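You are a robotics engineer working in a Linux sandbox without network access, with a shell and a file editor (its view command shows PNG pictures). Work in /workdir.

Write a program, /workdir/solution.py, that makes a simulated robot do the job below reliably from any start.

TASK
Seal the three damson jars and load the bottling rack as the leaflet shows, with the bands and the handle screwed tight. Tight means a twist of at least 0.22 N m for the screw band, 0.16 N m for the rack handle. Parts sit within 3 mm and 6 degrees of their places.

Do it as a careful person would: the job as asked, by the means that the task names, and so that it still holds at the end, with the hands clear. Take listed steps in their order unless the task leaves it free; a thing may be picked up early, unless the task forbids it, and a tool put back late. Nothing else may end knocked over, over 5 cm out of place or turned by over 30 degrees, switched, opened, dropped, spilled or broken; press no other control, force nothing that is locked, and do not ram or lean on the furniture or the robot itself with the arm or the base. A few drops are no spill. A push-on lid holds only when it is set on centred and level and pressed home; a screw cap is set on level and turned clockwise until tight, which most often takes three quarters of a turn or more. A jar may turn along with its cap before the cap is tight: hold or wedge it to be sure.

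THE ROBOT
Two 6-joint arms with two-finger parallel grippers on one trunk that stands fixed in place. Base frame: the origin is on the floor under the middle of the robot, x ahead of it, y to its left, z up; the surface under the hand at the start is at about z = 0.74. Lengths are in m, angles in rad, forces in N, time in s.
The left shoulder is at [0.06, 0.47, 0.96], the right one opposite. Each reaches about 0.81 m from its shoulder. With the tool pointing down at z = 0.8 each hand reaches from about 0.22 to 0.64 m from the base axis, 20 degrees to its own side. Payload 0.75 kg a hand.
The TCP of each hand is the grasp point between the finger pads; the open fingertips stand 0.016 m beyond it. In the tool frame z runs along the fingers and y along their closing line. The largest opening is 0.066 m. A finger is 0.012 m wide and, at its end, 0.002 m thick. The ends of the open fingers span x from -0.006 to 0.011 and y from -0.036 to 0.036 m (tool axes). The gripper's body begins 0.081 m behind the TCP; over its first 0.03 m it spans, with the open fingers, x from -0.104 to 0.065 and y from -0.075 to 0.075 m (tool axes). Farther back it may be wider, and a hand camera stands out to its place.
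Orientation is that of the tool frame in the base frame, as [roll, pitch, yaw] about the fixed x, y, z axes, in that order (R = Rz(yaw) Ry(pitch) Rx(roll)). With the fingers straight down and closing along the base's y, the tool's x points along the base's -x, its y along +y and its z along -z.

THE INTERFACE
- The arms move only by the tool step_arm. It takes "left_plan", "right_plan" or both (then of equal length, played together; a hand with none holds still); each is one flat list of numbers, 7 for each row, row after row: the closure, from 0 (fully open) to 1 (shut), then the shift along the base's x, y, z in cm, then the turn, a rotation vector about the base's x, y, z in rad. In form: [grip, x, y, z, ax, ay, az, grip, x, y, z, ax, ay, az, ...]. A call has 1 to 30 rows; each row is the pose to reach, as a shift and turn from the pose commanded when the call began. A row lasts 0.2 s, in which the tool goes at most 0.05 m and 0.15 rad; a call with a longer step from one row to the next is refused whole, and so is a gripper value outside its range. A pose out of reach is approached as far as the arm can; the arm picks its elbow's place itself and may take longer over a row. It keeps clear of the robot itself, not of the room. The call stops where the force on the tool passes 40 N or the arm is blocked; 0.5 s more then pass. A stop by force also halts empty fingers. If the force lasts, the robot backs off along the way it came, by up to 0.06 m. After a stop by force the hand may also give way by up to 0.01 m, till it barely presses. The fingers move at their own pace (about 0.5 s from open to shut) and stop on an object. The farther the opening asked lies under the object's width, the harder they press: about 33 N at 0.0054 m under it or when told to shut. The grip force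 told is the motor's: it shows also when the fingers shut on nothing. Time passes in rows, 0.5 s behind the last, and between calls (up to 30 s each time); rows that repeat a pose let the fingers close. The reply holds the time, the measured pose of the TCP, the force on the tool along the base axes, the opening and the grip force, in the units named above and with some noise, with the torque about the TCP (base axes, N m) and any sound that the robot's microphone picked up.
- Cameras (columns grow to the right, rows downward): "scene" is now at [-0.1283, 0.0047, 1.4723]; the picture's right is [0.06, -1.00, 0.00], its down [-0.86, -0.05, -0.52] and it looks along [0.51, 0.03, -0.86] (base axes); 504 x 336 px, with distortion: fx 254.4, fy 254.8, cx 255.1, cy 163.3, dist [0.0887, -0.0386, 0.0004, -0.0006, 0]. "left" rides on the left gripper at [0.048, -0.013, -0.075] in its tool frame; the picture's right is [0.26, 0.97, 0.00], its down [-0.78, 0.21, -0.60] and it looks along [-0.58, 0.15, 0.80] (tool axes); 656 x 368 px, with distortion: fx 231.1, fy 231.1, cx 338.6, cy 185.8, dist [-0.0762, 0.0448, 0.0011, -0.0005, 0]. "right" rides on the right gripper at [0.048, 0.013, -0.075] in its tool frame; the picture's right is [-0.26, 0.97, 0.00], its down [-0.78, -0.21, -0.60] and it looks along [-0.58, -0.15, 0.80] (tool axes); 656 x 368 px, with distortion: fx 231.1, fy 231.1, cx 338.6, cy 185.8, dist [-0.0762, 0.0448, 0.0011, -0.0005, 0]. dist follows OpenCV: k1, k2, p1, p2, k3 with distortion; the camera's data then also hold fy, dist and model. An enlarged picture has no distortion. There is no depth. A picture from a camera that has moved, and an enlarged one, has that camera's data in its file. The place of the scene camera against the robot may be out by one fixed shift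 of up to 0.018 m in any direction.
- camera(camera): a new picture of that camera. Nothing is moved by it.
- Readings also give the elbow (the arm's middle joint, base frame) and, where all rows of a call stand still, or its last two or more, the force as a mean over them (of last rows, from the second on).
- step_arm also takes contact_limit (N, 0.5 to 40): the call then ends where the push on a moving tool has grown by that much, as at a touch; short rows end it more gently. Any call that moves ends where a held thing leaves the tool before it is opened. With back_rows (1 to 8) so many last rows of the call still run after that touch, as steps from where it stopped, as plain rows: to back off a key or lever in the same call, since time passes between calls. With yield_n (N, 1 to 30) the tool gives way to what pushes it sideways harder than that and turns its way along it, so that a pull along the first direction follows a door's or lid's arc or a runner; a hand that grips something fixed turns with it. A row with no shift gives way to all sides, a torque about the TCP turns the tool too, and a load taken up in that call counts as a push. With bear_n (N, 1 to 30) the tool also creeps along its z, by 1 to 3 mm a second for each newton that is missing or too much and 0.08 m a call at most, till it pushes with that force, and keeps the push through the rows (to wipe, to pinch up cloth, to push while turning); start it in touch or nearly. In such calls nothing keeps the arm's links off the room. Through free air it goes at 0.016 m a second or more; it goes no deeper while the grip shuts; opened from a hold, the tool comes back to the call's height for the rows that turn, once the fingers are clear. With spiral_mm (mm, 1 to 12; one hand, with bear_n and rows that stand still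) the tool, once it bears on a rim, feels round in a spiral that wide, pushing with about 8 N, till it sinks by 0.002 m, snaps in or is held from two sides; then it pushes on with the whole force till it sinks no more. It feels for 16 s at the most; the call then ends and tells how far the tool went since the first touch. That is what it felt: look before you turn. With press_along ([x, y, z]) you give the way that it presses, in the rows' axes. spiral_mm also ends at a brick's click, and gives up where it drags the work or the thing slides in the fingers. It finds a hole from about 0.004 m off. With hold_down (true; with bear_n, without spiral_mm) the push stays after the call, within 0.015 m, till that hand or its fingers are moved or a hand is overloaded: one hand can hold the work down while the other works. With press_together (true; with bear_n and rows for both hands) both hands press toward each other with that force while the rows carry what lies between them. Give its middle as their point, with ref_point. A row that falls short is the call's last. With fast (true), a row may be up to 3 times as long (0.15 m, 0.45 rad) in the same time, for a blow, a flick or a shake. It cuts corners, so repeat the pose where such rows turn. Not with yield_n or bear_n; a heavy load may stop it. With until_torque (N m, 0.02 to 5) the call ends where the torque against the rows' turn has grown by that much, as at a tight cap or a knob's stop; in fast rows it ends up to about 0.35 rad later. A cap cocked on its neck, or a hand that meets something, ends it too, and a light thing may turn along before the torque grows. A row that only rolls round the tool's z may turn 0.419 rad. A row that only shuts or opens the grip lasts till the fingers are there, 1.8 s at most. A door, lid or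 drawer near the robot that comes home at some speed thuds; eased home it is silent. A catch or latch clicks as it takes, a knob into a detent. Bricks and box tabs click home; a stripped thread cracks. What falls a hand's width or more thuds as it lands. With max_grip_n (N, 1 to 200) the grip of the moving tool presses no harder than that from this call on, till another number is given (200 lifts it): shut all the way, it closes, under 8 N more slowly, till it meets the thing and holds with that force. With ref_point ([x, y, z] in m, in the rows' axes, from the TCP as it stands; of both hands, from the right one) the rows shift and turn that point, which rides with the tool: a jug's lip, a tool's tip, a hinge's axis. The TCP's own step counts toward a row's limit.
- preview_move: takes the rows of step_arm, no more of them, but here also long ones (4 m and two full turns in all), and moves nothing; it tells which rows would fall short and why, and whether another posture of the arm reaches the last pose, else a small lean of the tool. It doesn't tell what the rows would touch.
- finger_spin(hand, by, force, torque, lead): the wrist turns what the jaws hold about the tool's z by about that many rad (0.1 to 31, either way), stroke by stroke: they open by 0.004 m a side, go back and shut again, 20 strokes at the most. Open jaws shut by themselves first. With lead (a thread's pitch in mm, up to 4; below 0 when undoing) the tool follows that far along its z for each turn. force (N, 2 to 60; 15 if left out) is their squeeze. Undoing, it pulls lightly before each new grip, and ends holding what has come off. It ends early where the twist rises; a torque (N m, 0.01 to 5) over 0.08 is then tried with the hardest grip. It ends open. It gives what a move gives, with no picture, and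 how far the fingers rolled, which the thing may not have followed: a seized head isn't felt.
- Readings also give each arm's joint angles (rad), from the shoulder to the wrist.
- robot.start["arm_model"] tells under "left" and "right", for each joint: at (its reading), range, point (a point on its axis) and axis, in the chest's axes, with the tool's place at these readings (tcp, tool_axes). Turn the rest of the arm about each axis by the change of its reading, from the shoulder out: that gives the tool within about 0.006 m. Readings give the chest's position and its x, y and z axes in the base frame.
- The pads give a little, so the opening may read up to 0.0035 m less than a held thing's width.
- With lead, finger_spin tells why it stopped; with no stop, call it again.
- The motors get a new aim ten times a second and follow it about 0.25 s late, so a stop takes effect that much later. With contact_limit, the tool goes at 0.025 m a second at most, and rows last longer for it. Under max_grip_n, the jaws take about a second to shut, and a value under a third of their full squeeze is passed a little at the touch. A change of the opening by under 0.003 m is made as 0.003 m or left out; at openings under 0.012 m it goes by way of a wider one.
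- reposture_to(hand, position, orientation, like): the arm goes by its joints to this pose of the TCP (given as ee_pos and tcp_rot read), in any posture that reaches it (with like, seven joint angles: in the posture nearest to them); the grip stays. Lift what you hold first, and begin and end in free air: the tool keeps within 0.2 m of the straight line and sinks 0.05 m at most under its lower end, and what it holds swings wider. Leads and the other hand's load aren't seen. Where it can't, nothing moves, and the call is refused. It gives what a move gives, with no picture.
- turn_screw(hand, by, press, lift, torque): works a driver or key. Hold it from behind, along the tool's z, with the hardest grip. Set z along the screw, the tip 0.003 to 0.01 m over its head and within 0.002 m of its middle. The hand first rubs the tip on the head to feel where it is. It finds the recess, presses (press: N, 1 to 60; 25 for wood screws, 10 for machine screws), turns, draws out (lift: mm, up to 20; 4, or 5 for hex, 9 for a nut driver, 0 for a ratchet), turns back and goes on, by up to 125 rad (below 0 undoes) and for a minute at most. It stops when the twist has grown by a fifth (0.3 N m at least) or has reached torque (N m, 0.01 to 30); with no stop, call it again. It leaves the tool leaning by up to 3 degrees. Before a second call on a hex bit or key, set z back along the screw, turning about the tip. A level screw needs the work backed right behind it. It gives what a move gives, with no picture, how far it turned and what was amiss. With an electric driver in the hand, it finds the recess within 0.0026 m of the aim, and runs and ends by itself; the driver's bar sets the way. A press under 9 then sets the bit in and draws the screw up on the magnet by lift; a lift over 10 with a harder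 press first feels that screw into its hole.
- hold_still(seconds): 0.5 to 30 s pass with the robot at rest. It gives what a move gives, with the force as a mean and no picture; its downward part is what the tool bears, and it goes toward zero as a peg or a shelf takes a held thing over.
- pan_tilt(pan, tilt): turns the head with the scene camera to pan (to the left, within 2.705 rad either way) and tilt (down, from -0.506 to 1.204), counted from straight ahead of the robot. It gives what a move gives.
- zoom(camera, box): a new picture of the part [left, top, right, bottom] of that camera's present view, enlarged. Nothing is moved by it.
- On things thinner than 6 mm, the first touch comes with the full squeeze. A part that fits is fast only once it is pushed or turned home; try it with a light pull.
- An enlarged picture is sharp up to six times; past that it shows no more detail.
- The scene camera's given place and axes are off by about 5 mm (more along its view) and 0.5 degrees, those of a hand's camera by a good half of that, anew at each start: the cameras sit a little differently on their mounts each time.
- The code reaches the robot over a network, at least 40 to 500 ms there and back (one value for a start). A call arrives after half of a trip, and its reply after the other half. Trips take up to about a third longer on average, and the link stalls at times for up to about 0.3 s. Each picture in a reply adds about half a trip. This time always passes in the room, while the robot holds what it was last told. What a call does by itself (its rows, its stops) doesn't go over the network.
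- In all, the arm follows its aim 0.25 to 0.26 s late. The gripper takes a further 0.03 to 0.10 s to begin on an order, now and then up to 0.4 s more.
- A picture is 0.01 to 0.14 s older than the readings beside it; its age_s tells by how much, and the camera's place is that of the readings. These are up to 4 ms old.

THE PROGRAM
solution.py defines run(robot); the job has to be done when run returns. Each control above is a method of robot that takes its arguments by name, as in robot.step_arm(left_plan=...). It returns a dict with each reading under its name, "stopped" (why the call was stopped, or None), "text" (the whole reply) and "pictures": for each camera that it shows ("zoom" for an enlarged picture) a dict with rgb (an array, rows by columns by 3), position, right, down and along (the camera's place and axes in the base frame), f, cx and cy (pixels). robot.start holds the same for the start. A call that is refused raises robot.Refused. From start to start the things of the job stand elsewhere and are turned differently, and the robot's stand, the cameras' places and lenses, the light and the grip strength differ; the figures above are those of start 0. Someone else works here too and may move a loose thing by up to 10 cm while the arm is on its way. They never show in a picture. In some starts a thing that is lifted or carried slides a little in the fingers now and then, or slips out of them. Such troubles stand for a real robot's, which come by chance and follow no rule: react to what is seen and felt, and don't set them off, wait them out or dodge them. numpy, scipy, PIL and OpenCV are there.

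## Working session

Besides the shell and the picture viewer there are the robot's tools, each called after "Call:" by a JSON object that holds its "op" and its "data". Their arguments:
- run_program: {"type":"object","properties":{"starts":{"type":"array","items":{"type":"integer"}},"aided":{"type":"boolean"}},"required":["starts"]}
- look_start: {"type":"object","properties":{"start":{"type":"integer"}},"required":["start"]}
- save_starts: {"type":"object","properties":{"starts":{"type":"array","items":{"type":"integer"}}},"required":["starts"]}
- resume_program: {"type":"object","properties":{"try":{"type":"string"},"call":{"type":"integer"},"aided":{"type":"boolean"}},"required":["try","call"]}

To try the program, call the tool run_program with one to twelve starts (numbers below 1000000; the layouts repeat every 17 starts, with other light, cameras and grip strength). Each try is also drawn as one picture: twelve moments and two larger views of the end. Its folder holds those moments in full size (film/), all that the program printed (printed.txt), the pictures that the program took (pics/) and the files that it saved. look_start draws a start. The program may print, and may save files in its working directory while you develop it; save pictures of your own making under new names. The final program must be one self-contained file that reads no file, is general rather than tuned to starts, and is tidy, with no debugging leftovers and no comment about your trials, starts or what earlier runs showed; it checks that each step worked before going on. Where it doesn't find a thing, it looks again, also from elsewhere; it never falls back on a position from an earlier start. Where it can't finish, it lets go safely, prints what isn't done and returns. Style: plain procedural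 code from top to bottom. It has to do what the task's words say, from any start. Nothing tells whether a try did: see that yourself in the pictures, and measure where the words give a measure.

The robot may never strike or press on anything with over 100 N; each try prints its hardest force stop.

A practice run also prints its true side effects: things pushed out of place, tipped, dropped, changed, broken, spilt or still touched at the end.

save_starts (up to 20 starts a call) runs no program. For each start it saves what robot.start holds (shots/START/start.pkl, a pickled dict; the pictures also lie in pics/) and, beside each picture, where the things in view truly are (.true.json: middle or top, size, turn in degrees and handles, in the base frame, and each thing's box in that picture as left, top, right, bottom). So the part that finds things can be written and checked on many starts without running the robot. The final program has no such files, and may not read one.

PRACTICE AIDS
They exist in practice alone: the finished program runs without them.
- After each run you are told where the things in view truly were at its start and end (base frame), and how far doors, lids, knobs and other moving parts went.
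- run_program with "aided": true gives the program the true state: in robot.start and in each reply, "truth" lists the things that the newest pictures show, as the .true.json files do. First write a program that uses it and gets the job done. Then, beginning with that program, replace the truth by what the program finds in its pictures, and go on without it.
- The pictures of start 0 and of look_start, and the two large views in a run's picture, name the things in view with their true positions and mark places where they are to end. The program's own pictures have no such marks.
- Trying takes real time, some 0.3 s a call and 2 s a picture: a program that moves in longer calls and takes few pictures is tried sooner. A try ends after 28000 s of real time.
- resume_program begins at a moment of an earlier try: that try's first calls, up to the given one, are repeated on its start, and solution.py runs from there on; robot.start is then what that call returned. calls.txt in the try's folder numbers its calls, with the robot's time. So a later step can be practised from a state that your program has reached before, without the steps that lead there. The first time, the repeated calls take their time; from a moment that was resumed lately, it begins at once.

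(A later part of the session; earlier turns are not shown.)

```bash
cd /workdir; cat src/i_hands.py
```

```text
# ---------------------------------------------------------------- taking and setting down

SQUEEZE = {"ring": 12, "lid": 25}
LEAST_FIT = {"jar": 0.33, "ring": 0.45, "lid": 0.45, "band": 0.45, "held band": 0.63, "handle": 0.55, "thermometer": 0.42,
             "rack": 0.55}


def best_of(fits):
    return max(fits, key=lambda fit: fit["good"])


def refit(view, part, search, spread, reach=0.001, sway=0.0):
    """Find a part again near where it is thought to be; tells whether it is there.

    With sway (rad), it is also tried leaning by that much. A jar shows many rims, and its fit may settle on the wrong ones.
    """
    kind, pose, covers = part["kind"], part["pose"], covers_of(part)
    fit = align([view], [(kind, pose)], spread, search, covers, reach)
    if kind == "jar" and search > 0.003 and fit["good"] < 0.5:
        starts = [shifted(pose, d) for d in lattice(0, 0, [-2, 2, 4])]
        fit = best_of([fit] + [align([view], [(kind, start)], spread, search, covers) for start in starts])
        starts = [shifted(fit["pose"], d) for d in lattice(*3 * [[-2.5, 0, 2.5]])]
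        fit = best_of(align([view], [(kind, start)], [0.002] * 6, 0.0, covers) for start in starts)
    if sway and fit["good"] < 0.8:
        leaning = polish([view], kind, pose, search, sway, covers)
        fit = leaning if leaning["good"] > fit["good"] + 0.1 and leaning["count"] > 0.6 * fit["count"] else fit
    if fit["good"] < LEAST_FIT[kind] or fit["count"] < 40:
        return False
    part["pose"] = plumbed(kind, fit["pose"])
    return True


def see_rack(view):
    """Find the rack again, and with it all that it holds; tells whether it is seen."""
    fit = fit_rack(view, [0.004, 0.004, 0.0015, 0.004, 0.004, 0.02], 0.012, 0.0007)
    seen = fit["good"] >= LEAST_FIT["rack"] and fit["count"] >= 40
    if seen:
        move_rack(fit["pose"])
    return seen


def in_sight(hand, q, kind, pose, near, reach=0.05):
    """The share of a part's edges within reach of a point that a hand's camera would see at readings q."""
    arm = ARM[hand]
    view = dict(arm["lens"], pose=camera_pose(hand, q), tool=tool_pose(hand, q))
    mask_fingers(view, arm["width"])
    held = [(arm["held"]["kind"], compose(view["tool"], arm["held"]["grip"]))] if arm["held"] else []
    covers = [other for other in others_than() if other[1] is not pose]
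    every, (P, pixels, _) = seen_edges(view, kind, pose)[0], seen_edges(view, kind, pose, held + covers)
    seen = P[in_view(view, pixels, 12)]
    return (np.linalg.norm(seen - near, axis=1) < reach).sum() / ((np.linalg.norm(every - near, axis=1) < reach).sum() + 1)


def look_from(hand, tool, rises, part, near, reach=0.05):
    """Take the tool over a pose, by one of the rises, to where its camera has the best view of a part near a point."""
    spheres, choices, steps = tool_spheres(hand), [], np.linspace(-1.2e3, 1.2e3, 7) * reach
    for offset in lattice(steps, steps, 1e3 * np.array(rises)):
        q = joints_for(hand, shifted(tool, offset), 0.02)
        room = gap(arm_spheres(hand, q, spheres), (), 0.016) if q is not None and norm(offset[:2]) < 1.3 * reach else 0
        if room > 0.008:
            steep = unit(camera_pose(hand, q)[0] - near)[2]
            choices.append((in_sight(hand, q, part["kind"], part["pose"], near, reach) + 0.5 * min(steep, 0.85)
                            - 0.1 * norm(offset) / reach - 0.05 * posture_cost(q) + 15 * room, q))
    if not choices:
        raise no_room(f"the {hand} arm cannot get over the {part['kind']}")
    travel(hand, max(choices, key=lambda choice: choice[0])[1])


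def stance(hand, pose, grip, skip, rise=0.02):
    tool = best_stance(hand, pose, grip, skip, rise)[1]
    if tool is None:
        raise no_room(f"the {hand} hand has no room there")
    return tool


def facing(pose, grip, tool):
    """The tool pose for this grip on a part that is turned most nearly like tool."""
    R = pose[1].T @ tool[1] @ grip["pose"][1]
    return tool_at(pose, grip, np.arctan2(R[1, 0] - R[0, 1], R[0, 0] + R[1, 1]))


def holds(hand, grip):
    """Whether the jaws have stopped at the width of this grip."""
    return max(0.0015, grip["width"] - 0.005) < ARM[hand]["width"] < grip["width"] + 0.003


def close_in(hand, tool, pad):
    """Bring the open jaws straight in from close by; gives how far off they end, in units of what is to be expected."""
    settle(hand, shifted(tool, 0.02 * way_out(tool)), pad, [0.0015, 0.0015, 0.003, 0.03], 3)
    glide(hand, shifted(tool, 0.002 * UP), 0.005, free=False)
    return settle(hand, tool, pad, [0.0015, 0.0015, 0.001, 0.03], 5)


def reach_round(hand, part, grip, tool):
    """Look at a part from close by and bring the open jaws round it, the tool being turned about like tool."""
    kind = part["kind"]
    sway = 0.06 if kind in TILTS or part["pose"][1][2, 2] < 0.998 else 0.01
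    spread = [0.01, 0.01, 0.004 if part.get("done") else 0.002, sway, sway, sway]
    park(OTHER[hand])
    set_jaws(hand, grip["opening"])
    for tolerance in (4, 8):
        for distance, search in ((0.06, 0.02), (0.022, 0.004)):
            q = joints_for(hand, shifted(tool, distance * way_out(tool)))
            travel(hand, reachable(hand, shifted(tool, 0.035 * way_out(tool))) if q is None else q)
            if not refit(hand_view(hand, surroundings(kind, part["pose"], search + 0.003)), part, search, spread):
                forget(part)
                raise RuntimeError(f"the {kind} is not where it was")
            tool = facing(part["pose"], grip, tool)
        if close_in(hand, tool, grip["pad"]) < tolerance:
            return
        glide(hand, shifted(tool, 0.03 * way_out(tool)), 0.007, free=False)
    raise RuntimeError(f"the fingers do not get round the {kind}")


def grasp(hand, part, grip, tool, force):
    """Shut the jaws on a part; gives the tool's pose just before they shut. The grip counts as a mishap till all is well."""
    WORLD["mishaps"].append((part["kind"], hand, grip["number"]))
    reach_round(hand, part, grip, tool)
    tool = tool_pose(hand)
    set_jaws(hand, 0, force)
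    if not holds(hand, grip):
        raise RuntimeError(f"the jaws have missed the {part['kind']}")
    return tool


def lift(hand):
    """Raise the held part straight up till it is free of what it was in or round."""
    arm = ARM[hand]
    kind, pose = arm["held"]["kind"], compose(tool_pose(hand), arm["held"]["grip"])
    points = np.vstack([carried(other[1], part_spheres(other[0])) for other in others_than()])[:, :3]
    near = points[np.linalg.norm((points - middle(kind, pose))[:, :2], axis=1) < RADIUS[kind] + 0.005]
    height = max(0.04, near[:, 2].max(initial=0) - TABLE - headroom(carried(pose, part_spheres(kind))) + 0.015)
    drive(hand, [raised(hand, arm["q"], z) for z in np.r_[0.003, 0.008, np.arange(0.015, height, 0.012), height]])


def take(hand, part, grip):
    """Grip a part; the jaws have centred it between them."""
    arm, kind = ARM[hand], part["kind"]
    tool = grasp(hand, part, grip, stance(hand, part["pose"], grip, [part]), SQUEEZE.get(kind, 200))
    p, R = compose(invert(tool), part["pose"])
    centre = p + R[:, 2] * ((grip["pad"] - p) @ R[:, 2])
    square = swing(R[:, 2], R[:, 2] * [1, 0, 1])
    part["grip"] = centre * [1, 0, 1] + grip["pose"][0] * [0, 1, 0] + square @ (p - centre), square @ R
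    part["hold"], part["hand"], arm["held"], arm["weight"] = grip, hand, part, WEIGHT[kind]


def see_foot(view):
    """Learn from a close picture of a long part's foot how it has swung between the fingers."""
    part = ARM[view["hand"]]["held"]
    kind, pose, covers = part["kind"], compose(view["tool"], part["grip"]), covers_of(part)
    pad = view["tool"][0] + view["tool"][1] @ part["hold"]["pad"]
    fit = refine(lambda motion: [(view, None) + seen_edges(view, kind, moved(pose, pad, motion), covers)],
                 pad, [0.0001] * 3 + [0.01] * 3, np.zeros(6), 0.0008)
    part["grip"] = compose(invert(view["tool"]), moved(pose, pad, fit["motion"]))


def see_held(view):
    """Learn how the held part has slid, and swung about the jaws' closing line; tells whether it is seen."""
    part, (p, R) = ARM[view["hand"]]["held"], view["tool"]
    kind, pose, covers = part["kind"].replace("band", "held band"), compose(view["tool"], part["grip"]), covers_of(part)
    if kind == "jar":
        best = align([view], [(kind, pose)], [0.001] * 3 + [0.02] * 3, 0.0, covers)
    else:
        best = {"good": -1.0}
        for swung in (0.0, 0.15, -0.15, 0.3, -0.3, 0.45, -0.45):
            trial = moved(pose, p + R @ part["hold"]["pad"], np.r_[0, 0, 0, swung * R[:, 1]])
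            fit = align([view], [(kind, trial)], [0.003] * 3 + [0.06] * 3, 0.007, covers, 0.002)
            best = fit if fit["good"] > best["good"] + 0.07 else best
            if best["good"] > max(0.65, LEAST_FIT[kind] + 0.07):
                break
    seen = best["good"] > LEAST_FIT[kind] and best["count"] >= 40
    part["pose"] = best["pose"] if seen else pose
    part["grip"] = compose(invert(view["tool"]), part["pose"])
    return seen


def check_grip(hand, points=(), needed=True):
    """See how the part lies in the fingers, in a picture that also shows the points; gives that picture."""
    part = ARM[hand]["held"]
    view = hand_view(hand, np.vstack([surroundings(part["kind"], compose(tool_pose(hand), part["grip"]), 0.01), *points]))
    if not holds(hand, part["hold"]):
        raise RuntimeError(f"the {part['kind']} has slipped")
    if not see_held(view) and needed and part["kind"] != "jar":
        raise RuntimeError(f"the {part['kind']} is not in the fingers as it was")
    return view


def tool_for(hand, pose, like, skip):
    """The tool pose, turned about like this one if it can be, that brings the held part to a pose; or None."""
    part = ARM[hand]["held"]
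    grip = dict(part["hold"], pose=part["grip"])
    tool = facing(pose, grip, like)
    if joints_for(hand, tool, 0.01) is not None and angle(tool[1][:, 2], like[1][:, 2]) < 0.15:
        return tool
    return best_stance(hand, pose, grip, skip)[1]


def height_over(hand, pose):
    return compose(tool_pose(hand), ARM[hand]["held"]["grip"])[0][2] - pose[0][2]


def let_go(hand, opening):
    """Stop pressing, open the jaws and draw them away."""
    arm, tool = ARM[hand], tool_pose(hand)
    if arm["held"]:
        arm["held"].update(pose=compose(tool, arm["held"]["grip"]), hand=None)
    arm["held"], arm["weight"] = None, 0.0
    drive(hand, [arm["q"]], free=False)
    set_jaws(hand, opening)
    glide(hand, shifted(tool, 0.035 * way_out(tool)), 0.007)


def way_down(hand, tool):
    """How far the tool can sink till the held part meets the table or the gripper's body comes close to it."""
    part, body = ARM[hand]["held"], hand_spheres(MAX_OPENING)
    return min(headroom(carried(compose(tool, part["grip"]), part_spheres(part["kind"]))),
               headroom(carried(tool, body[body[:, 3] > 0])) - 0.003)


def release(hand):
    """Lower the held part the last bit on to the table, let go and see how it has come to rest."""
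    part, tool = ARM[hand]["held"], tool_pose(hand)
    glide(hand, shifted(tool, -(way_down(hand, tool) + 0.001) * UP), 0.002, free=False)
    let_go(hand, part["hold"]["opening"])
    view = hand_view(hand, surroundings(part["kind"], part["pose"], 0.02))
    if not refit(view, part, 0.006, [0.005] * 3 + [0.08] * 3) and not inspect(part):
        forget(part)
        raise RuntimeError(f"the {part['kind']} has not stayed where it was put")


def put_down(hand, pose):
    """Lay the held part on the table."""
    part = ARM[hand]["held"]
    tool = stance(hand, pose, part["hold"], [part])
    travel(hand, raised(hand, reachable(hand, tool), 0.05))
    check_grip(hand, needed=False)
    tool = tool_for(hand, pose, tool, [part]) or tool
    glide(hand, shifted(tool, (0.008 - way_down(hand, tool)) * UP))
    release(hand)


def draw_in(hand):
    """Draw a part that is too heavy to lift at this reach towards the shoulder and leave it there; tells whether it did."""
    arm, tool, spheres, ways = ARM[hand], tool_pose(hand), tool_spheres(hand), []

    def strain(q):
        return max(EASY_LOAD, shoulder_load(hand, q, arm["weight"]))

    if strain(arm["q"]) < HARD_LOAD:
        return False
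    room = min(0.008, gap(arm_spheres(hand, arm["q"], spheres)) - 0.0005)
    for veer in (0.0, 0.3, -0.3, 0.6, -0.6, 0.9, -0.9):
        way, inward = [arm["q"]], rz(veer) @ unit((SHOULDER[hand] - tool[0]) * [1, 1, 0])
        while strain(way[-1]) > EASY_LOAD and len(way) < 60:
            q = joints_for(hand, shifted(tool, 0.002 * len(way) * inward + 0.004 * UP))
            if q is None or gap(arm_spheres(hand, q, spheres)) < room:
                break
            way.append(q)
        ways.append(way)
    way = min(ways, key=lambda way: strain(way[-1]))
    if len(way) < 10:
        return False
    drive(hand, way[1:], free=False)
    release(hand)
    return True


def back_off():
    """After something went wrong: get the hands clear, keeping hold of what is still in them."""
    for hand, arm in ARM.items():
        if arm["held"] and not holds(hand, arm["held"]["hold"]):
            forget(arm["held"])
            arm["held"], arm["weight"] = None, 0.0
        if not arm["held"] and arm["closure"] == 1:
            set_jaws(hand, arm["width"] + 0.012)
        if arm["lost"]:
            recover_command(hand)
        height = tool_pose(hand)[0][2] - TABLE
        if arm["held"] and height < 0.26:
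            lift(hand)
        elif height < 0.2:
            drive(hand, [raised(hand, arm["q"], z) for z in (0.01, 0.025, 0.045)])
```

```bash
cd /workdir; cat src/j_steps.py
```

```text
# ---------------------------------------------------------------- putting parts in their places

# How far (m) a part may be off its seat's middle and still go in.
PLAY = {"jar": 0.002, "lid": 0.001, "band": 0.0012, "handle": 0.0006, "thermometer": 0.0015}
# How far (m) it is aimed towards the shoulder, from where the way down is widest.
INWARD = {"lid": 0.0005, "band": 0.00075, "handle": 0.0004}
# Where it is tried, one after the other, in units of that play.
TRIES = [np.zeros(3)] * 2 + [r * heading(a) for r, n in ((1.1, 4), (2.0, 8)) for a in np.arange(n) * 2 * np.pi / n]
# How far (m) from its axis a seated part shows its colour, in which mix of the log red, green and blue, and how much.
HUE = {"ring": ((0.0235,), (1, -1, 0), 0.32), "lid": ((0.008, 0.016), (-0.75, 1, -0.25), -0.01)}
JIGGLES = [np.zeros(3)] + [0.0025 * heading(a) for a in np.arange(7) * 4 * np.pi / 7]


def foot_of(place):
    """Points round a place in the rack, whose picture shows enough of the rack to locate it."""
    p, R = WORLD["rack"]["pose"]
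    return p + R @ PLACES[place] + lattice([-40, 40], [-40, 40], [0, 26])


def check_still_on(view, part):
    """Make sure that a ring or a lid is still on its jar, as far as the view shows it."""
    radii, mix, least = HUE[part["kind"]]
    eye, top = view["pose"][0], part["pose"][0] + HEIGHT[part["kind"]] * UP
    points = np.array([top + r * heading(a) for r in radii for a in np.arange(36) * np.pi / 18])
    shown = in_view(view, project(view, points))
    for kind, (p, R) in covers_of(part):
        shown &= ~hidden(R.T @ (eye - p), (points - p) @ R, opaque(kind), -0.001)
    if shown.sum() > 9 and np.median(sample(view["log"], project(view, points[None, shown])) @ mix) < least:
        forget(part)
        raise RuntimeError(f"the {part['kind']} has gone from its jar")


def see_seat(view, kind, place):
    """Locate the rack and then, more exactly, the part that one of this kind goes on; tells whether it is found."""
    base, by_rack = base_of(kind, place), see_rack(view)
    if base is WORLD["rack"]:
        return by_rack
    if not by_rack:
        return refit(view, base, 0.008, [0.004, 0.004, 0.001] + [0.004] * 3, 0.0007)
    if base["kind"] in HUE:
        check_still_on(view, base)
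    return refit(view, base, 0.003, [0.0015, 0.0015, 0.0006] + [0.004] * 3, 0.0007) or kind in FLAT


def look_over(hand, place, tool, rises, close=False):
    """Hold the part over its seat, by one of the rises, and see both; gives the tool pose that seats it."""
    part = ARM[hand]["held"]
    kind, base = part["kind"], base_of(part["kind"], place)
    rim, foot = seat_of(kind, place)[0] + DEPTH[kind] * UP, foot_of(place)
    for look in ((rises, base, rim, 0.018 if close else 0.05), (rises + 0.04, WORLD["rack"], foot.mean(0), 0.1)):
        look_from(hand, tool, *look)
        view = check_grip(hand, np.vstack([foot, rim + lattice([-35, 35], [-35, 35], 0)]))
        if see_seat(view, kind, place):
            break
    else:
        raise RuntimeError(f"the {base['kind']} is not where it was")
    if close:
        rim = seat_of(kind, place)[0] + DEPTH[kind] * UP
        ends = np.array([rim, part["pose"][0]])[:, None] + lattice([-18, 18], [-18, 18], [-14, 10])
        view = hand_view(hand, ends.reshape(-1, 3))
        refit(view, base, 0.0, [0.001, 0.001, 0.0002, 0.0005, 0.0005, 0.002], 0.0005)
        see_foot(view)
    tool = tool_for(hand, seat_of(kind, place), tool, [part] + stack(place))
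    if tool is None:
        raise RuntimeError(f"the {kind} cannot be put in as it lies in the fingers")
    return tool


def lower(hand, tool, seat):
    """Lower the held part into its seat; tells whether it has got down.

    It passes the rim by the shoulder alone, whose scatter does not take it off its way. A band that is over the lid may
    still catch on the ring, and is jiggled past it.
    """
    arm, kind = ARM[hand], ARM[hand]["held"]["kind"]
    foot, rim, slack = arm["held"]["grip"][0], DEPTH[kind], [PLAY[kind] / 3, PLAY[kind] / 3, 0.002, 0.02]
    tool = shifted(tool, INWARD.get(kind, 0.0) * unit((SHOULDER[hand] - tool[0]) * [1, 1, 0]))
    travel(hand, reachable(hand, shifted(tool, (rim + 0.009) * UP)))
    way = jacobian(hand, arm["q"], foot)[:3, 1]
    settle(hand, shifted(tool, rim * UP + 0.005 * way / way[2]), foot, slack, 24, way / way[2])
    passed = rim - (0.005 if kind == "band" else 0.002)
    over, stalls = height_over(hand, seat) - passed, 0
    while over > 0 and stalls < 2:
        depth = min(over + 0.002, 0.0045 if stalls else 0.009)
        drive(hand, [arm["q"] - np.eye(6)[1] * share * depth / way[2] for share in (0.4, 0.7, 1)], free=False)
        before, over = over, height_over(hand, seat) - passed
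        stalls += before - over < 0.7 * depth
    for offset in [] if over > 0 else JIGGLES if kind == "band" else JIGGLES[:1]:
        glide(hand, shifted(tool, offset - 0.002 * UP), 0.004, free=False)
        if height_over(hand, seat) < (0.012 if kind == "jar" else 0.003):
            return True
    return False


def in_place(part, place):
    """Whether a part is level and down in its seat, where the seat itself centres it; beside it, it is farther off."""
    off, beside = part["pose"][0] - seat_of(part["kind"], place)[0], 0.012 if part["kind"] in LONG else 0.007
    return norm(off[:2]) < beside and off[2] < 0.0035 and angle(part["pose"][1][:, 2], UP) < 0.09


def hold_over_lip(hand, tool, place):
    """A ring is let go just over its jar's lip, since the finger inside it cannot follow it down."""
    lip = base_of("ring", place)["pose"][0][2] + HEIGHT["jar"]
    tool = shifted(tool, (lip + 0.0007 - TABLE - headroom(carried(tool, tool_spheres(hand)))) * UP)
    glide(hand, shifted(tool, 0.006 * UP))
    settle(hand, tool, ARM[hand]["held"]["grip"][0], [0.0003, 0.0003, 0.0015, 0.02], 12)


def see_leaning(view, band, place):
    """Find a band that leans far over to one side of its seat; tells whether it is found."""
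    seat, shifts = seat_of("band", place), lattice(*3 * [np.linspace(-8, 8, 9)])
    poses = [moved(seat, seat[0] - 0.07 * UP, np.r_[0.006 * UP, 0.38 * heading(a)]) for a in np.arange(24) * np.pi / 12]
    matches = [best_shift([view], "band", pose, shifts, 0.002, covers_of(band)) for pose in poses]
    band["pose"] = max(matches, key=lambda match: match[0])[1]
    return refit(view, band, 0.004, [0.003] * 3 + [0.08] * 3, 0.001, 0.15)


def sits(hand, part, place):
    """Look whether a part that was let go sits level and centred in its place."""
    kind = part["kind"]
    part["pose"] = seat = seat_of(kind, place)
    top = seat[0] + HEIGHT[kind] * UP
    if in_sight(hand, ARM[hand]["q"], kind, seat, top) < 0.75:
        look_from(hand, tool_pose(hand), (0.0, 0.025), part, top)
    view = hand_view(hand, np.vstack([surroundings(kind, seat, 0.015), foot_of(place)]))
    see_rack(view)
    part["pose"], sway = seat_of(kind, place), 0.005 if kind == "jar" else 0.08
    seen = refit(view, part, 0.003 if kind == "jar" else 0.007, [0.003] * 3 + [sway] * 3, 0.001, 0.3 * (kind in FLAT))
    if not (seen or kind == "band" and see_leaning(view, part, place)):
        raise RuntimeError(f"the {kind} is not seen in its place")
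    return in_place(part, place)


def centre_ring(ring, place):
    """Push a ring that hangs on its jar's lip to the middle, between the jaws, so that it drops; gives the hand."""
    jar, off = base_of("ring", place), unit((ring["pose"][0] - seat_of("ring", place)[0]) * [1, 1, 0])
    choices, spheres = [], hand_spheres(MAX_OPENING)
    for hand, grip, spin in itertools.product(SIDE, grips("jar"), spins(jar["pose"])):
        grip = dict(grip, pose=shifted(grip["pose"], -0.009 * grip["pose"][1][:, 2]))
        tool = tool_at(jar["pose"], grip, spin)
        cost = stance_cost(hand, tool, spheres, [ring] + stack(place)) + abs(grip["lean"]) - 8 * abs(tool[1][:, 1] @ off)
        choices.append((cost, hand, grip, tool))
    cost, hand, grip, tool = min(choices, key=lambda choice: choice[0])
    if cost == np.inf:
        raise no_room("the ring cannot be centred")
    park(OTHER[hand])
    set_jaws(hand, MAX_OPENING)
    travel(hand, reachable(hand, shifted(tool, 0.035 * way_out(tool))))
    before = jar["pose"][0]
    see_rack(hand_view(hand, foot_of(place)))
    if close_in(hand, shifted(tool, jar["pose"][0] - before), grip["pad"]) < 5:
        set_jaws(hand, 0.05, 10)
    let_go(hand, MAX_OPENING)
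    return hand


def straighten(band, place):
    """Take a jar that has stuck leaning in its cup by its band, raise it off the rim and stand it up; gives the hand."""
    seat, skip, choices = seat_of("band", place), [band] + stack(place), []
    for hand, grip, spin in itertools.product(SIDE, grips("band"), spins(band["pose"])):
        tool = tool_at(band["pose"], grip, spin)
        cost = sum(stance_cost(hand, pose, hand_spheres(MAX_OPENING), skip) for pose in (tool, facing(seat, grip, tool)))
        choices.append((cost + grip["cost"] + 2 * abs(grip["lean"]) + mishaps("band", hand, grip), hand, grip, tool))
    cost, hand, grip, tool = min(choices, key=lambda choice: choice[0])
    if cost == np.inf:
        raise no_room("the leaning jar cannot be taken")
    tool = grasp(hand, band, grip, tool, 200)
    standing, lean = facing(seat, grip, tool), band["pose"][1][:, 2] * [1, 1, 0]
    for pose, offset in ((tool, 0.012 * UP), (standing, 0.008 * UP + 0.006 * lean), (standing, -0.005 * UP)):
        glide(hand, shifted(pose, offset), 0.003, push=press(-WEIGHT["jar"]), free=False)
    let_go(hand, grip["opening"])
    WORLD["mishaps"].pop()
    return hand


def accept(hand, part, place):
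    """Note a part as done if it sits in its place, or can be made to."""
    mend = centre_ring if part["kind"] == "ring" else straighten if (part["kind"], place) in WORLD["wrenched"] else None
    for attempt in range(5 if mend else 1):
        hand = mend(part, place) if attempt else hand
        if sits(hand, part, place):
            part.update(place=place, done=True)
            return True
    return False


def put_in(hand, place):
    """Put the held part in its place, let go and check it."""
    part = ARM[hand]["held"]
    kind = part["kind"]
    tool = stance(hand, seat_of(kind, place), part["hold"], [part] + stack(place), DEPTH[kind] + 0.015)
    if BASE[kind] == "rack":
        tool = look_over(hand, place, tool, np.array([0.11, 0.13]) - SEAT[kind])
    for offset in TRIES:
        rises = DEPTH[kind] + np.array([0.01, 0.02] if kind in LONG else [0.018, 0.035, 0.055])
        tool = look_over(hand, place, tool, rises, kind in LONG)
        if kind == "ring":
            hold_over_lip(hand, tool, place)
            break
        if lower(hand, shifted(tool, PLAY[kind] * offset), seat_of(kind, place)):
            view = None if kind == "jar" else check_grip(hand, needed=False)
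            if kind == "band" and in_place(part, place):
                check_still_on(view, base_of(kind, place))
            if kind == "jar" or in_place(part, place):
                break
        glide(hand, shifted(tool, (DEPTH[kind] + 0.008) * UP), 0.004, free=False)
    else:
        raise RuntimeError(f"the {kind} does not go into its place")
    let_go(hand, part["hold"]["opening"])
    if not accept(hand, part, place):
        raise RuntimeError(f"the {kind} does not sit right")


def shows(view, kind, place):
    """Whether the head's view has this kind's colour, if it has one, in a place; a lid shows by hiding its ring."""
    if kind == "lid":
        return not shows(view, "ring", place)
    others = [other for other in others_than(*stack(place)) if other[0] == kind]
    inside = silhouette(view, [(kind, seat_of(kind, place))]) & ~view["mask"] & ~silhouette(view, others)
    return kind not in colours(view) or colours(view)[kind][inside].sum() > 0.12 * inside.sum()


def adopt(view, kind):
    """Have a close look at the places that are thought to be empty, but may hold a missing part of this kind.

    One that sits askew there is loose, and will be put in anew, unless it is a band that is fast on its jar.
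    """
    for place in open_places(kind):
        if missing(kind) and shows(view, kind, place):
            part = {"kind": kind, "pose": seat_of(kind, place)}
            WORLD["parts"].append(part)
            top = part["pose"][0] + HEIGHT[kind] * UP
            choices = [(hand, q) for hand in SIDE for q in viewpoints(hand, top, 0.17, 0.115)]
            hand, q = min(choices, key=lambda choice: posture_cost(choice[1]))
            park(OTHER[hand])
            travel(hand, q)
            try:
                if not accept(hand, part, place) and (kind, place) in WORLD["wrenched"]:
                    forget(part)
            except RuntimeError:
                forget(part)
                back_off()


# ---------------------------------------------------------------- screwing tight

# The twist (N m) to stop at, the least that will do if it is felt three times, and over how many steps a twist is taken.
# The readings are noisy and hold the wrist's friction, the more so for a tool that leans; hence the wide margins.
TIGHT = {"band": (0.35, 0.29, 1), "handle": (0.34, 0.245, 3)}
LEAN_DOUBT = {"band": 0.17, "handle": 0.0}  # N m per rad of lean
RUNNING_GRIP = {"band": 200, "handle": 14}  # N
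SINKING = {"band": 0.02, "handle": 0.003}  # m: where the fingers sink farther in a stroke, they slip on a part that is home
BEARING_DOWN = {"band": 0.0004, "handle": 0.0}  # m a step: a jar that is not kept down hangs in the thread and turns along
BAND_THREAD = 15.0  # rad: more than a band is turned before it meets the lid, while its jar turns along now and then
WRENCH_STEPS = {"band": (13, 0.06), "handle": (36, 0.02)}  # how many there are in a try, and of how many rad


def twist(reply, hand, axis):
    """The torque that the part puts up against a clockwise turn."""
    return float(np.dot(reply[hand + "_wrist_torque"], axis))


def strokes(part):
    """For each hand and grip that can turn a seated part, the tool poses of its longest stroke; the best first."""
    kind, skip, pose = part["kind"], stack(part["place"]), (part["pose"][0], EYE)
    for bend, least in ((STEADY_BEND, 7), (0.0, 4)):
        found = [(hand, grip, best_stroke(hand, pose, grip, skip, bend)) for hand in SIDE for grip in grips(kind)
                 if 0 <= grip["lean"] < 0.8 and grip["cost"] < 1]
        found = [stroke for stroke in found if len(stroke[2]) >= least]
        if found:
            return sorted(found, key=lambda one: -len(one[2]) * (1 - one[1]["lean"]) * 0.6 ** mishaps(kind, *one[:2]))
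    raise no_room(f"the {kind} cannot be turned")


def run_down(part, most):
    """Turn a part on by one stroke, of most rad at the most; gives how far, and whether it has met resistance."""
    hand, grip, tools = strokes(part)[0]
    tool = grasp(hand, part, grip, tools[0], RUNNING_GRIP[part["kind"]])
    centre, turned, heights, resists = part["pose"][0], 0.0, [], False
    for steps in np.array_split(np.arange(1, len(tools)), (len(tools) + 2) // 4):
        levels = tool_pose(hand)[0][2] - tool[0][2] - BEARING_DOWN[part["kind"]] * (1 + steps - steps[0])
        path = [joints_for(hand, moved(tool, centre, np.r_[z * UP, -step * STROKE_STEP * UP])) for step, z in zip(steps, levels)]
        if turned > most or resists or any(q is None for q in path):
            break
        reply, turned = drive(hand, path, press(4), free=False), steps[-1] * STROKE_STEP
        heights.append(tool_pose(hand)[0][2])
        resists = twist(reply, hand, UP) > 0.12 + 0.3 * grip["lean"] or heights[0] - heights[-1] > SINKING[part["kind"]]
    let_go(hand, grip["opening"])
    WORLD["mishaps"].pop()
    return turned, resists


def wrenched(part, tool, side, step, wedged=True):
    """The tool's pose and the part's axis after so many steps of tightening.

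    A jar would turn along with its band, so it is tilted towards one of the jaws (side) till it wedges in its cup.
    """
    pivot = np.r_[part["pose"][0][:2], TABLE + 0.015]
    tilt = np.radians(min(10.5 + 0.45 * step, 15)) if wedged and part["kind"] == "band" else 0.0
    hinge = side * unit(cross(UP, rz(-0.3) @ tool[1][:, 1]))
    pose = moved(tool, pivot, np.r_[0, 0, 0, -step * WRENCH_STEPS[part["kind"]][1] * UP])
    return moved(pose, pivot, np.r_[0.03 * np.sin(min(tilt, 0.12)) * UP, tilt * hinge]), turn(tilt * hinge) @ UP


def wrench_stance(part):
    """The hand, grip, tool pose and side with most room for tightening.

    A jar is best tilted towards the rack's middle, and towards the jaw at +y: else its band tends to roll off the pads.
    """
    inward, skip, choices = (WORLD["rack"]["pose"][0] - part["pose"][0]) * [1, 1, 0], stack(part["place"]), []
    for hand, grip, tools in strokes(part)[:4]:
        spheres = hand_spheres(grip["width"])
        for tool, side in itertools.product(tools[1:-1], (1, -1)):
            steps = np.arange(4) * min(8, WRENCH_STEPS[part["kind"]][0] // 3)
            costs = [stance_cost(hand, wrenched(part, tool, side, step)[0], spheres, skip, rise=0.005) for step in steps]
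            toward = side * rz(-0.3) @ tool[1][:, 1] @ inward / norm(CUPS[0])
            cost = np.minimum(costs, [np.inf, 24, 12, 6]).mean() + 0.8 * (side < 0)
            choices.append((cost + 2 * grip["lean"] - toward + mishaps(part["kind"], hand, grip), hand, grip, tool, side))
    cost, *best = min(choices, key=lambda choice: choice[0])
    if cost == np.inf:
        raise no_room(f"the {part['kind']} cannot be tightened")
    return best


def wrench(hand, part, tool, side, doubt):
    """Turn the gripped part on in small steps till its twist is reached, and stand it up again; gives the twists felt.

    The try ends early where the hand is carried farther over than it was sent, as by a jar that is coming out of its
    wedge, or where it strays along the pads, as from a band that is rolling out of them.
    """
    (enough, _, count), readings, twists, strays = TIGHT[part["kind"]], [], [0.0], []
    for step in range(WRENCH_STEPS[part["kind"]][0]):
        pose, axis = wrenched(part, tool, side, step)
        q = joints_for(hand, pose)
        if twists[-1] > enough or q is None or gap(arm_spheres(hand, q, tool_spheres(hand)), stack(part["place"])) < 0:
            break
        readings.append(twist(glide(hand, pose, 0.004, push=press(8), free=False), hand, axis) - doubt)
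        strays.append(tool_pose(hand)[0] - pose[0])
        if strays[-1] @ unit(axis * [1, 1, 0]) > 0.0035:
            break
        twists.append(sum(readings[1:][-count:]) / count)
        if part["kind"] == "band" and abs((strays[-1] - strays[0]) @ pose[1][:, 0]) > 0.0048:
            break
    q = joints_for(hand, wrenched(part, tool, side, max(0, len(readings) - 2), False)[0])
    glide(hand, tool if q is None else tool_pose(hand, q), 0.004, free=False)
    return twists


def tighten(part):
    """Make one try at tightening a part; gives the hand and the twists felt.

    The jaws are asked to shut no farther than their full squeeze takes: if they slip off, they do not knock the jar over.
    """
    kind, (hand, grip, tool, side) = part["kind"], wrench_stance(part)
    tool = grasp(hand, part, grip, tool, 200)
    if kind == "band":
        WORLD["wrenched"].add((kind, part["place"]))
        set_jaws(hand, grip["width"] - 0.008)
    try:
        twists = wrench(hand, part, tool, side, LEAN_DOUBT[kind] * grip["lean"])
    except RuntimeError:
        set_jaws(hand, grip["opening"])
        raise
    let_go(hand, grip["opening"])
    WORLD["mishaps"].pop()
    return hand, twists


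def screw(part):
    """Screw a band or the handle down and tight, and see that it is level and has gone down its thread."""
    kind, place, highest = part["kind"], part["place"], []
    left = BAND_THREAD if kind == "band" else 40.0
    for _ in range(16):
        turned, resists = run_down(part, left)
        left -= turned
        if resists or left < 0.2:
            (hand, twists), left = tighten(part), max(left, 2.5)
            if not accept(hand, part, place):
                raise RuntimeError(f"the {kind} sits askew")
            down = kind == "handle" or part["pose"][0][2] < seat_of(kind, place)[0][2] - 0.002
            highest = sorted(highest + twists)[-3:] if down else []
            if down and (highest[-1] > TIGHT[kind][0] or sum(highest) / 3 > TIGHT[kind][1]):
                part.update(tight=True, twist=highest[-1])
                return
    raise RuntimeError(f"the {kind} does not get tight")
```

```bash
cd /workdir; cat src/k_main.py src/g_cups.py; cat dev/vis.py; cat dev/drill8.py
```

```text
# ---------------------------------------------------------------- the job

MOST_FAILURES = 10


def empty_hands():
    """Put down what the hands hold; where a grip leaves no room for that, the part is let go just over the table."""
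    for hand, arm in ARM.items():
        part = arm["held"]
        if part:
            poses = [(shifted(pose, z * UP), 1e3 * z) for pose in resting_poses(part) for z in (0.0, 0.012, 0.024)]
            put_down(hand, min(poses, key=lambda pair: best_stance(hand, pair[0], part["hold"], [part])[0] + pair[1])[0])


def untightened(kind):
    """The parts of this kind that are in their places but still have to be screwed tight."""
    return [part for part in WORLD["parts"] if part["kind"] == kind in TIGHT and part.get("done") and not part.get("tight")]


def steps_left():
    """The kinds of parts that are not all in their places and, where they have a thread, tight."""
    done = [part["kind"] for part in WORLD["parts"] if part.get("done")]
    return [kind for kind in STEPS if done.count(kind) < COUNT[kind] or untightened(kind)]


def make_move(kind):
    """Bring a part of this kind, or one that is in its way, one move further."""
    part, (hand, number), goal = next_move(kind)
    take(hand, part, grips(part["kind"])[number])
    if not draw_in(hand):
        lift(hand)
        (put_in if isinstance(goal, int) else put_down)(hand, goal)
    WORLD["mishaps"].pop()


def take_stock(kind, wary):
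    """Empty the hands and see where everything is, parts of this kind in the rack included."""
    back_off()
    empty_hands()
    if "head error" not in WORLD:
        get_bearings()
    view = survey(wary)
    adopt(view, kind)
    search_table(view, wary)


def load(kind):
    """Put all parts of a kind in their places, unless an earlier step comes undone; after a failure, look anew and go on."""
    failures, in_doubt = 0, missing(kind)
    for _ in range(50):
        if steps_left()[:1] != [kind]:
            return
        try:
            if in_doubt:
                take_stock(kind, "table" in WORLD)
                in_doubt = False
            if untightened(kind):
                screw(untightened(kind)[0])
            elif open_places(kind):
                make_move(kind)
            WORLD["grazing"] = 0.0
        except Exception as trouble:
            failures, in_doubt = failures + 1, True
            if failures > MOST_FAILURES:
                raise
            print(f"Trying again: {trouble}.")
    raise RuntimeError(f"the {kind} does not get to its place")


def finish_safely():
    """Put down what is still held and take the hands out of the way."""
    for _ in range(4):
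        try:
            back_off()
            empty_hands()
            for hand in SIDE:
                park(hand)
            return
        except Exception as trouble:
            print(f"While clearing up: {trouble}.")


def run(robot):
    try:
        start_arms(robot)
        order("pan_tilt", pan=0.08, tilt=0.9)
        for _ in range(3 * len(STEPS)):
            if steps_left():
                load(steps_left()[0])
    except Exception as trouble:
        print(f"Giving up: {trouble}.")
    finish_safely()
    twists = [f"{part['kind']} {part['twist']:.2f}" for part in WORLD["parts"] if part.get("tight")]
    print(f"Not done: {', '.join(steps_left())}." if steps_left() else f"The rack is loaded. Twists (N m): {', '.join(twists)}.")


# ---------------------------------------------------------------- the places in the rack

STEPS = ("jar", "ring", "lid", "band", "handle", "thermometer")
FLAT = ("ring", "lid", "band")
LONG = ("handle", "thermometer")
PLACES = CUPS + [np.zeros(3)]
# What a part sits on, how high over that part's foot, how deep it goes over or into it, and how far it screws down.
BASE = {"jar": "rack", "ring": "jar", "lid": "ring", "band": "lid", "handle": "rack", "thermometer": "handle"}
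SEAT = {"jar": 0.004, "ring": 0.084, "lid": 0.0028, "band": -0.0062, "handle": 0.024, "thermometer": 0.05}
DEPTH = {"jar": 0.022, "ring": 0.008, "lid": 0.0055, "band": 0.017, "handle": 0.01, "thermometer": 0.085}
THREAD = {"band": 0.0048, "handle": 0.0035}


def loose(*kinds):
    return [part for part in WORLD["parts"] if not part.get("done") and (part["kind"] in kinds or not kinds)]


def stack(place):
    """The parts that are in a cup (0, 1, 2) or on the stud (3), from the bottom up."""
    return sorted((part for part in WORLD["parts"] if part.get("place") == place), key=lambda part: STEPS.index(part["kind"]))


def open_places(kind):
    """The places that are ready for a part of this kind."""
    places, below = ((3,), LONG.index(kind)) if kind in LONG else ((0, 1, 2), STEPS.index(kind))
    return [place for place in places if len(stack(place)) == below]


def base_of(kind, place):
    return WORLD["rack"] if BASE[kind] == "rack" else next(part for part in stack(place) if part["kind"] == BASE[kind])


def seat_of(kind, place):
    """The pose in which a part is put in a place."""
    p, R = base_of(kind, place)["pose"]
    return p + R @ (SEAT[kind] * UP + (PLACES[place] if BASE[kind] == "rack" else 0)), EYE


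def levelled(pose):
    return np.r_[pose[0][:2], TABLE], rz(np.arctan2(pose[1][1, 0], pose[1][0, 0]))


def move_rack(pose):
    """Take the rack to have this pose, and all that is in it to be in its place."""
    WORLD["rack"]["pose"] = pose
    for place in range(len(PLACES)):
        for part in stack(place):
            sunk = THREAD[part["kind"]] if part.get("tight") else 0.0
            part["pose"] = seat_of(part["kind"], place)[0] - sunk * UP, pose[1]


def forget(part):
    WORLD["parts"] = [other for other in WORLD["parts"] if other is not part]


def covers_of(part):
    """All parts but this one, where they now are."""
    return [(other["kind"], compose(tool_pose(other["hand"]), other["grip"]) if other.get("hand") else other["pose"])
            for other in WORLD["parts"] if other is not part]


def others_than(*skip):
    """Kind and pose of the parts that are not in a hand, but for these."""
    return [(part["kind"], part["pose"]) for part in WORLD["parts"]
            if not part.get("hand") and not any(part is other for other in skip)]
import sys,pickle,glob,os
for f in sorted(glob.glob('/workdir/src/[a-y]_*.py')): exec(compile(open(f).read(),f,'exec'))
np.set_printoptions(precision=2,suppress=True,linewidth=200)
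def overlay(view,parts,k=2,crop=True,covers=(),gamma=1.0,pad=25):
    im=cv2.resize(view['rgb'],None,fx=k,fy=k,interpolation=cv2.INTER_CUBIC); A=[]
    if gamma!=1: im=((im/255.)**gamma*255).astype(np.uint8)
    for i,(kind,pose) in enumerate(parts):
        P,p,n=seen_edges(view,kind,pose,covers); ok=in_view(view,p); A+=list(p[ok])
        for q,o in zip(p,ok): cv2.circle(im,(int((q[0]+.5)*k),int((q[1]+.5)*k)),1,[(0,255,255),(255,255,0),(255,0,255),(0,255,0)][i%4] if o else (90,90,255),-1)
    if crop and A:
        A=np.array(A); a=np.maximum(0,(A.min(0)-pad)*k).astype(int); b=((A.max(0)+pad)*k).astype(int); im=im[a[1]:b[1],a[0]:b[0]]
    return im
def sheet(ims,out='/workdir/tmp/a.png',cols=3,size=None,labels=None):
    if size: ims=[cv2.resize(i,None,fx=min(size[0]/i.shape[1],size[1]/i.shape[0]),fy=min(size[0]/i.shape[1],size[1]/i.shape[0]),interpolation=cv2.INTER_AREA) for i in ims]
    w=max(i.shape[1] for i in ims);h=max(i.shape[0] for i in ims)
    W=np.zeros((h*((len(ims)+cols-1)//cols),w*cols,3),np.uint8)
    for j,im in enumerate(ims):
        W[(j//cols)*h:(j//cols)*h+im.shape[0],(j%cols)*w:(j%cols)*w+im.shape[1]]=im
        if labels: cv2.putText(W,str(labels[j]),((j%cols)*w+3,(j//cols)*h+14),0,0.5,(255,255,255),3); cv2.putText(W,str(labels[j]),((j%cols)*w+3,(j//cols)*h+14),0,0.5,(0,0,160),1)
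    cv2.imwrite(out,W[...,::-1])
def loadlog(run): return pickle.load(open(f'/workdir/runs/{run}/log.pkl','rb'))
def mkview(d):
    rgb=cv2.imdecode(d['jpg'],1)[...,::-1].copy()
    v=dict(d,rgb=rgb,log=cv2.GaussianBlur(np.log(rgb.astype(np.float32)+20),(0,0),0.8),mask=np.unpackbits(d['mask'])[:d['shape'][0]*d['shape'][1]].reshape(d['shape'])>0)
    return v
def useworld(L): WORLD.update(L['world']); ARM.update(L['arm'])
def findrun(run):
    g=sorted(glob.glob(f'/workdir/runs/*{run}')); return os.path.basename(g[-1])
def crop(view,parts,covers=(),size=380,pad=20,gamma=0.8,dots=True,around=None):
    im=((view['rgb']/255.)**gamma*255); im[view['mask']]+=(0,0,25); im=np.clip(im,0,255).astype(np.uint8)
    pts=[seen_edges(view,k,pose,list(covers)+parts[:i]+parts[i+1:])[1] for i,(k,pose) in enumerate(parts)]; A=np.vstack(pts) if around is None else project(view,around); A=A[in_view(dict(view,mask=view['mask']&False),A)]
    if not len(A): A=np.array([[0,0],im.shape[1::-1]])
    a=np.maximum(0,A.min(0)-pad).astype(int); b=np.minimum(im.shape[1::-1],A.max(0)+pad).astype(int)
    k=size/max(b-a); im=cv2.resize(im[a[1]:b[1],a[0]:b[0]],None,fx=k,fy=k,interpolation=cv2.INTER_CUBIC if k>1 else cv2.INTER_AREA)
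    for i,p in enumerate(pts if dots else []):
        for u in ((p-a+.5)*k)[in_view(view,p)].astype(int): cv2.circle(im,(int(u[0]),int(u[1])),int(size>500),[(0,255,255),(255,255,0),(255,0,255)][i%3],-1)
    return im
def bring(part, tilt):
    kind = part["kind"]; starts = stances(kind, part["pose"], [part]); best = (np.inf,)
    spots = {tuple(middle(kind, p)[:2].round(2)) for p in resting_poses(dict(part, pose=(part["pose"][0], EYE))) }
    for spot in spots:
        for a in np.arange(8 if tilt == 90 else 1) * np.pi / 4:
            R = rz(a) @ ry(np.radians(tilt)); pose = np.r_[spot, resting(kind, R)], R
            if gap(carried(pose, part_spheres(kind)), [part]) < 0.025: continue
            here = stances(kind, pose, [part]); nxt = [c for k, c in here.items() if abs(grips(kind)[k[1]]["lean"]) > 2] if tilt == 90 else [0]
            for key in set(here) & set(starts):
                c = here[key] + starts[key] + min(nxt, default=99)
                if c < best[0]: best = c, key, pose
    c, key, pose = best; say("BRING", kind, tilt, round(c, 1), key[0], round(np.degrees(grips(kind)[key[1]]["lean"])))
    take(key[0], part, grips(kind)[key[1]]); lift(key[0]); put_down(key[0], pose); WORLD["mishaps"].pop(); say("BROUGHT", show(part))
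def peek(part, tag):
    pose = part["pose"]; say("PEEK", tag); ok = inspect(part); print("peek", tag, ok, show(part)); part["pose"] = pose
def load(kind):
    if "table" in WORLD: raise RuntimeError("end of drill")
    take_stock("jar", False)
    for kind in ("lid", "band"):
        part = min((p for p in loose(kind) if not lying_on(p)), key=lambda p: min(stances(kind, p["pose"], [p]).values(), default=99))
        try:
            peek(part, "up"); bring(part, 90); peek(part, "side"); bring(part, 180); peek(part, "down")
        except Exception as e: print("DRILL", repr(e)); back_off(); empty_hands()
    for part in loose("lid"):
        if part["pose"][1][2, 2] > 0.9: peek(part, "up")
```

```bash
cd /workdir; cat dev/dbg.py | head -90; grep -l "inspect v[0-9]* lid" runs/*/debug.txt | while read f; do echo $f $(grep -c "inspect v[0-9]* lid" $f) $(ls $(dirname $f)/log.pkl 2>/dev/null | wc -l); done
```

```text
# ======== DEV ONLY ========
import pickle, time, traceback, os
np.set_printoptions(precision=1, suppress=True, linewidth=200)
DBG = {"n": 0, "calls": 0, "log": [], "views": [], "truth": None, "t0": time.time(), "fits": 0, "last": {}}
_print = print
def say(*a):
    with open("debug.txt", "a") as f: _print(f"[{DBG['calls']}]", *a, file=f)
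def print(*a):
    import sys
    if sys.exc_info()[0]: say("TRACE", sys.exc_info()[0].__name__, [f"{t.name}:{t.lineno}" for t in traceback.extract_tb(sys.exc_info()[2]) if t.name != "g"])
    say("PRINT", *a); _print(f"[{DBG['calls']}]", *[str(x)[:150] for x in a], flush=True)
_order = order
def order(name, **k):
    r = _order(name, **k); DBG["calls"] += 1; DBG["last"] = r
    if r.get("truth") is not None:
        new = r["truth"]; DBG["truth"] = new + [t for t in DBG["truth"] or [] if not any(t["name"] == u["name"] and norm(np.subtract(t["centre"], u["centre"])) < 0.04 for u in new)][:40]; DBG["truth_now"] = new
        for t in r["truth"]: DBG.setdefault("all", {})[t["name"], tuple(np.round(t["centre"], 2))] = t
    DBG["log"].append(dict(n=DBG["calls"], name=name, args=k, r={a: b for a, b in r.items() if a not in ("pictures", "text", "truth")},
                           arm={h: {a: np.copy(ARM[h].get(a)) for a in ("q", "aim", "sag", "band")} for h in ARM}))
    if r.get("stopped"): say("STOPPED", name, r["stopped"])
    for key in r:
        if "sound" in key or "reach" in key or "heard" in key: say("REPLY", key, r[key])
    return r
def keep_view(view):
    if "id" not in view:
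        view["id"] = len(DBG["views"])
        DBG["views"].append(dict({k: view[k] for k in ("pose", "fx", "fy", "cx", "cy", "dist", "q", "tool") if k in view}, id=view["id"], call=DBG["calls"], truth=DBG.get("truth_now"), fits=[],
                                 jpg=cv2.imencode(".jpg", view["rgb"][..., ::-1], [1, 96, cv2.IMWRITE_JPEG_SAMPLING_FACTOR, 0x111111])[1], mask=np.packbits(view["mask"]), shape=view["mask"].shape))
    return DBG["views"][view["id"]]
_hand_view = hand_view
def hand_view(hand, points=None):
    v = _hand_view(hand, points); keep_view(v).update(hand=hand, width=ARM[hand]["width"]); return v
_align = align
def align(views, parts, spread, search=0.0, covers=(), reach=0.001, roll=0.0):
    o = dict(roll=roll); f = _align(views, parts, spread, search, covers, reach, roll)
    if DBG.get("quiet"): return f
    c = middle(*parts[0])
    keep_view(views[0])["fits"].append(dict(parts=parts, spread=spread, search=search, covers=list(covers), reach=reach, o=o, fit=f, now=[(k, moved(p, c, f["motion"])) for k, p in parts]))
    if parts[0][0] != "rack" or f["good"] < 0.6 or "table" in WORLD: say(f"  fit v{views[0]['id']} {parts[0][0]} good {f['good']:.2f} n {f['count']} motion", f["motion"] * 1e3, "at", f["centre"] * 1e3)
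    return f
_solve = solve_errors
def solve_errors(s):
    r = _solve(s)
    if len(s) % 7 == 0: say("  solve", r, WORLD["rack"]["pose"][0] * 1e3)
    return r
NAMES = {"bottling rack": "rack", "damson jar": "jar", "rubber ring": "ring", "glass lid": "lid", "screw band": "band", "rack handle": "handle", "bottling thermometer": "thermometer"}
def truth_near(kind, p):
    T = [t for t in DBG["truth"] or [] if NAMES.get(t["name"]) == kind]
    if not T: return None
    t = min(T, key=lambda t: norm(np.array(t["centre"]) - p)); return (np.array(t["centre"]) * 1e3).round(1).tolist(), t["yaw"], t["tilt"]
def finish():
    if "lens" in ARM.get("left", {}): snap("end")
    pickle.dump(dict(log=DBG["log"], views=DBG["views"], arm={h: {k: v for k, v in a.items() if k != "lens"} for h, a in ARM.items()}, world={k: v for k, v in WORLD.items() if k != "robot"}, extra=DBG.get("extra"), all=DBG.get("all")), open("log.pkl", "wb"))
    print("done", "".join(p["kind"][0].upper() if p.get("tight") else p["kind"][0] for p in WORLD["parts"][1:] if p.get("done")), "t", DBG["last"].get("t"), "real", round(time.time() - DBG["t0"]), "cpu", round(time.process_time()), "pictures", len(DBG["views"]))
def snap(name):
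    arm = {h: dict(a, lens={k: (np.zeros(v.shape[:2] + (0,)) if k == "rgb" else v) for k, v in a["lens"].items() if k in ("rgb", "mask", "pose", "fx", "fy", "cx", "cy", "dist")}) for h, a in ARM.items()}
    pickle.dump((arm, {k: v for k, v in WORLD.items() if k != "robot"}, DBG["calls"]), open(f"snap_{name}.pkl", "wb")); say("snap", name)
def restore(robot):
    import base64
    arm, world, DBG["calls"] = pickle.loads(base64.b64decode(SNAP)); ARM.update(arm); WORLD.update(world, robot=robot); WORLD.setdefault("mishaps", []); take_readings(robot.start)
def guarded(f):
    def run(robot):
        try: f(robot)
        except Exception as e: print("CRASH", repr(e), [f"{t.name}:{t.lineno}" for t in traceback.extract_tb(e.__traceback__)[-5:]])
        finish()
    return run

def quietly(f):
    def g(*a, **k):
        q = DBG.get("quiet"); DBG["quiet"] = True
        try: return f(*a, **k)
        finally: DBG["quiet"] = q
    return g
_candidates = quietly(candidates)
def candidates(view, kind, fallen=False):
    F = _candidates(view, kind, fallen); d = keep_view(view); seen = []
    for f in F:
        if all(norm(f["centre"] - g["centre"]) > 0.025 for g in seen) and len(seen) < COUNT.get(kind, 1) + 1: seen.append(f)
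    d["fits"] += [dict(parts=[(kind, f["pose"])], now=[(kind, f["pose"])], covers=[], fit=f) for f in seen]
    say(f"  cand v{d['id']} {kind}", " ".join(f"{f['quality']:.2f}@{(f['centre'] * 1e3).round().astype(int).tolist()}" for f in seen)); return F
_inspect = inspect; _quality = quality
def inspect(part):
    best = []
    def q(views, kind, fit, covers): best.append((_quality(views, kind, fit, covers), len(best), fit, views, covers)); return best[-1][0]
    globals()["quality"] = q
    try: ok = quietly(_inspect)(part)
    finally: globals()["quality"] = _quality
    if best:
runs/038_start137/debug.txt 2 0
runs/038_start140/debug.txt 2 1
runs/039_start155/debug.txt 2 1
runs/040_start170/debug.txt 1 1
runs/041_start194/debug.txt 1 1
runs/041_start202/debug.txt 1 1
runs/045_start0/debug.txt 1 1
runs/045_start14/debug.txt 1 1
runs/045_start3/debug.txt 2 1
runs/045_start9/debug.txt 1 1
runs/046_start0/debug.txt 1 1
runs/046_start10/debug.txt 1 1
runs/046_start14/debug.txt 1 1
runs/046_start9/debug.txt 1 1
runs/056_start184/debug.txt 5 1
runs/056_start232/debug.txt 5 1
runs/056_start237/debug.txt 5 1
```

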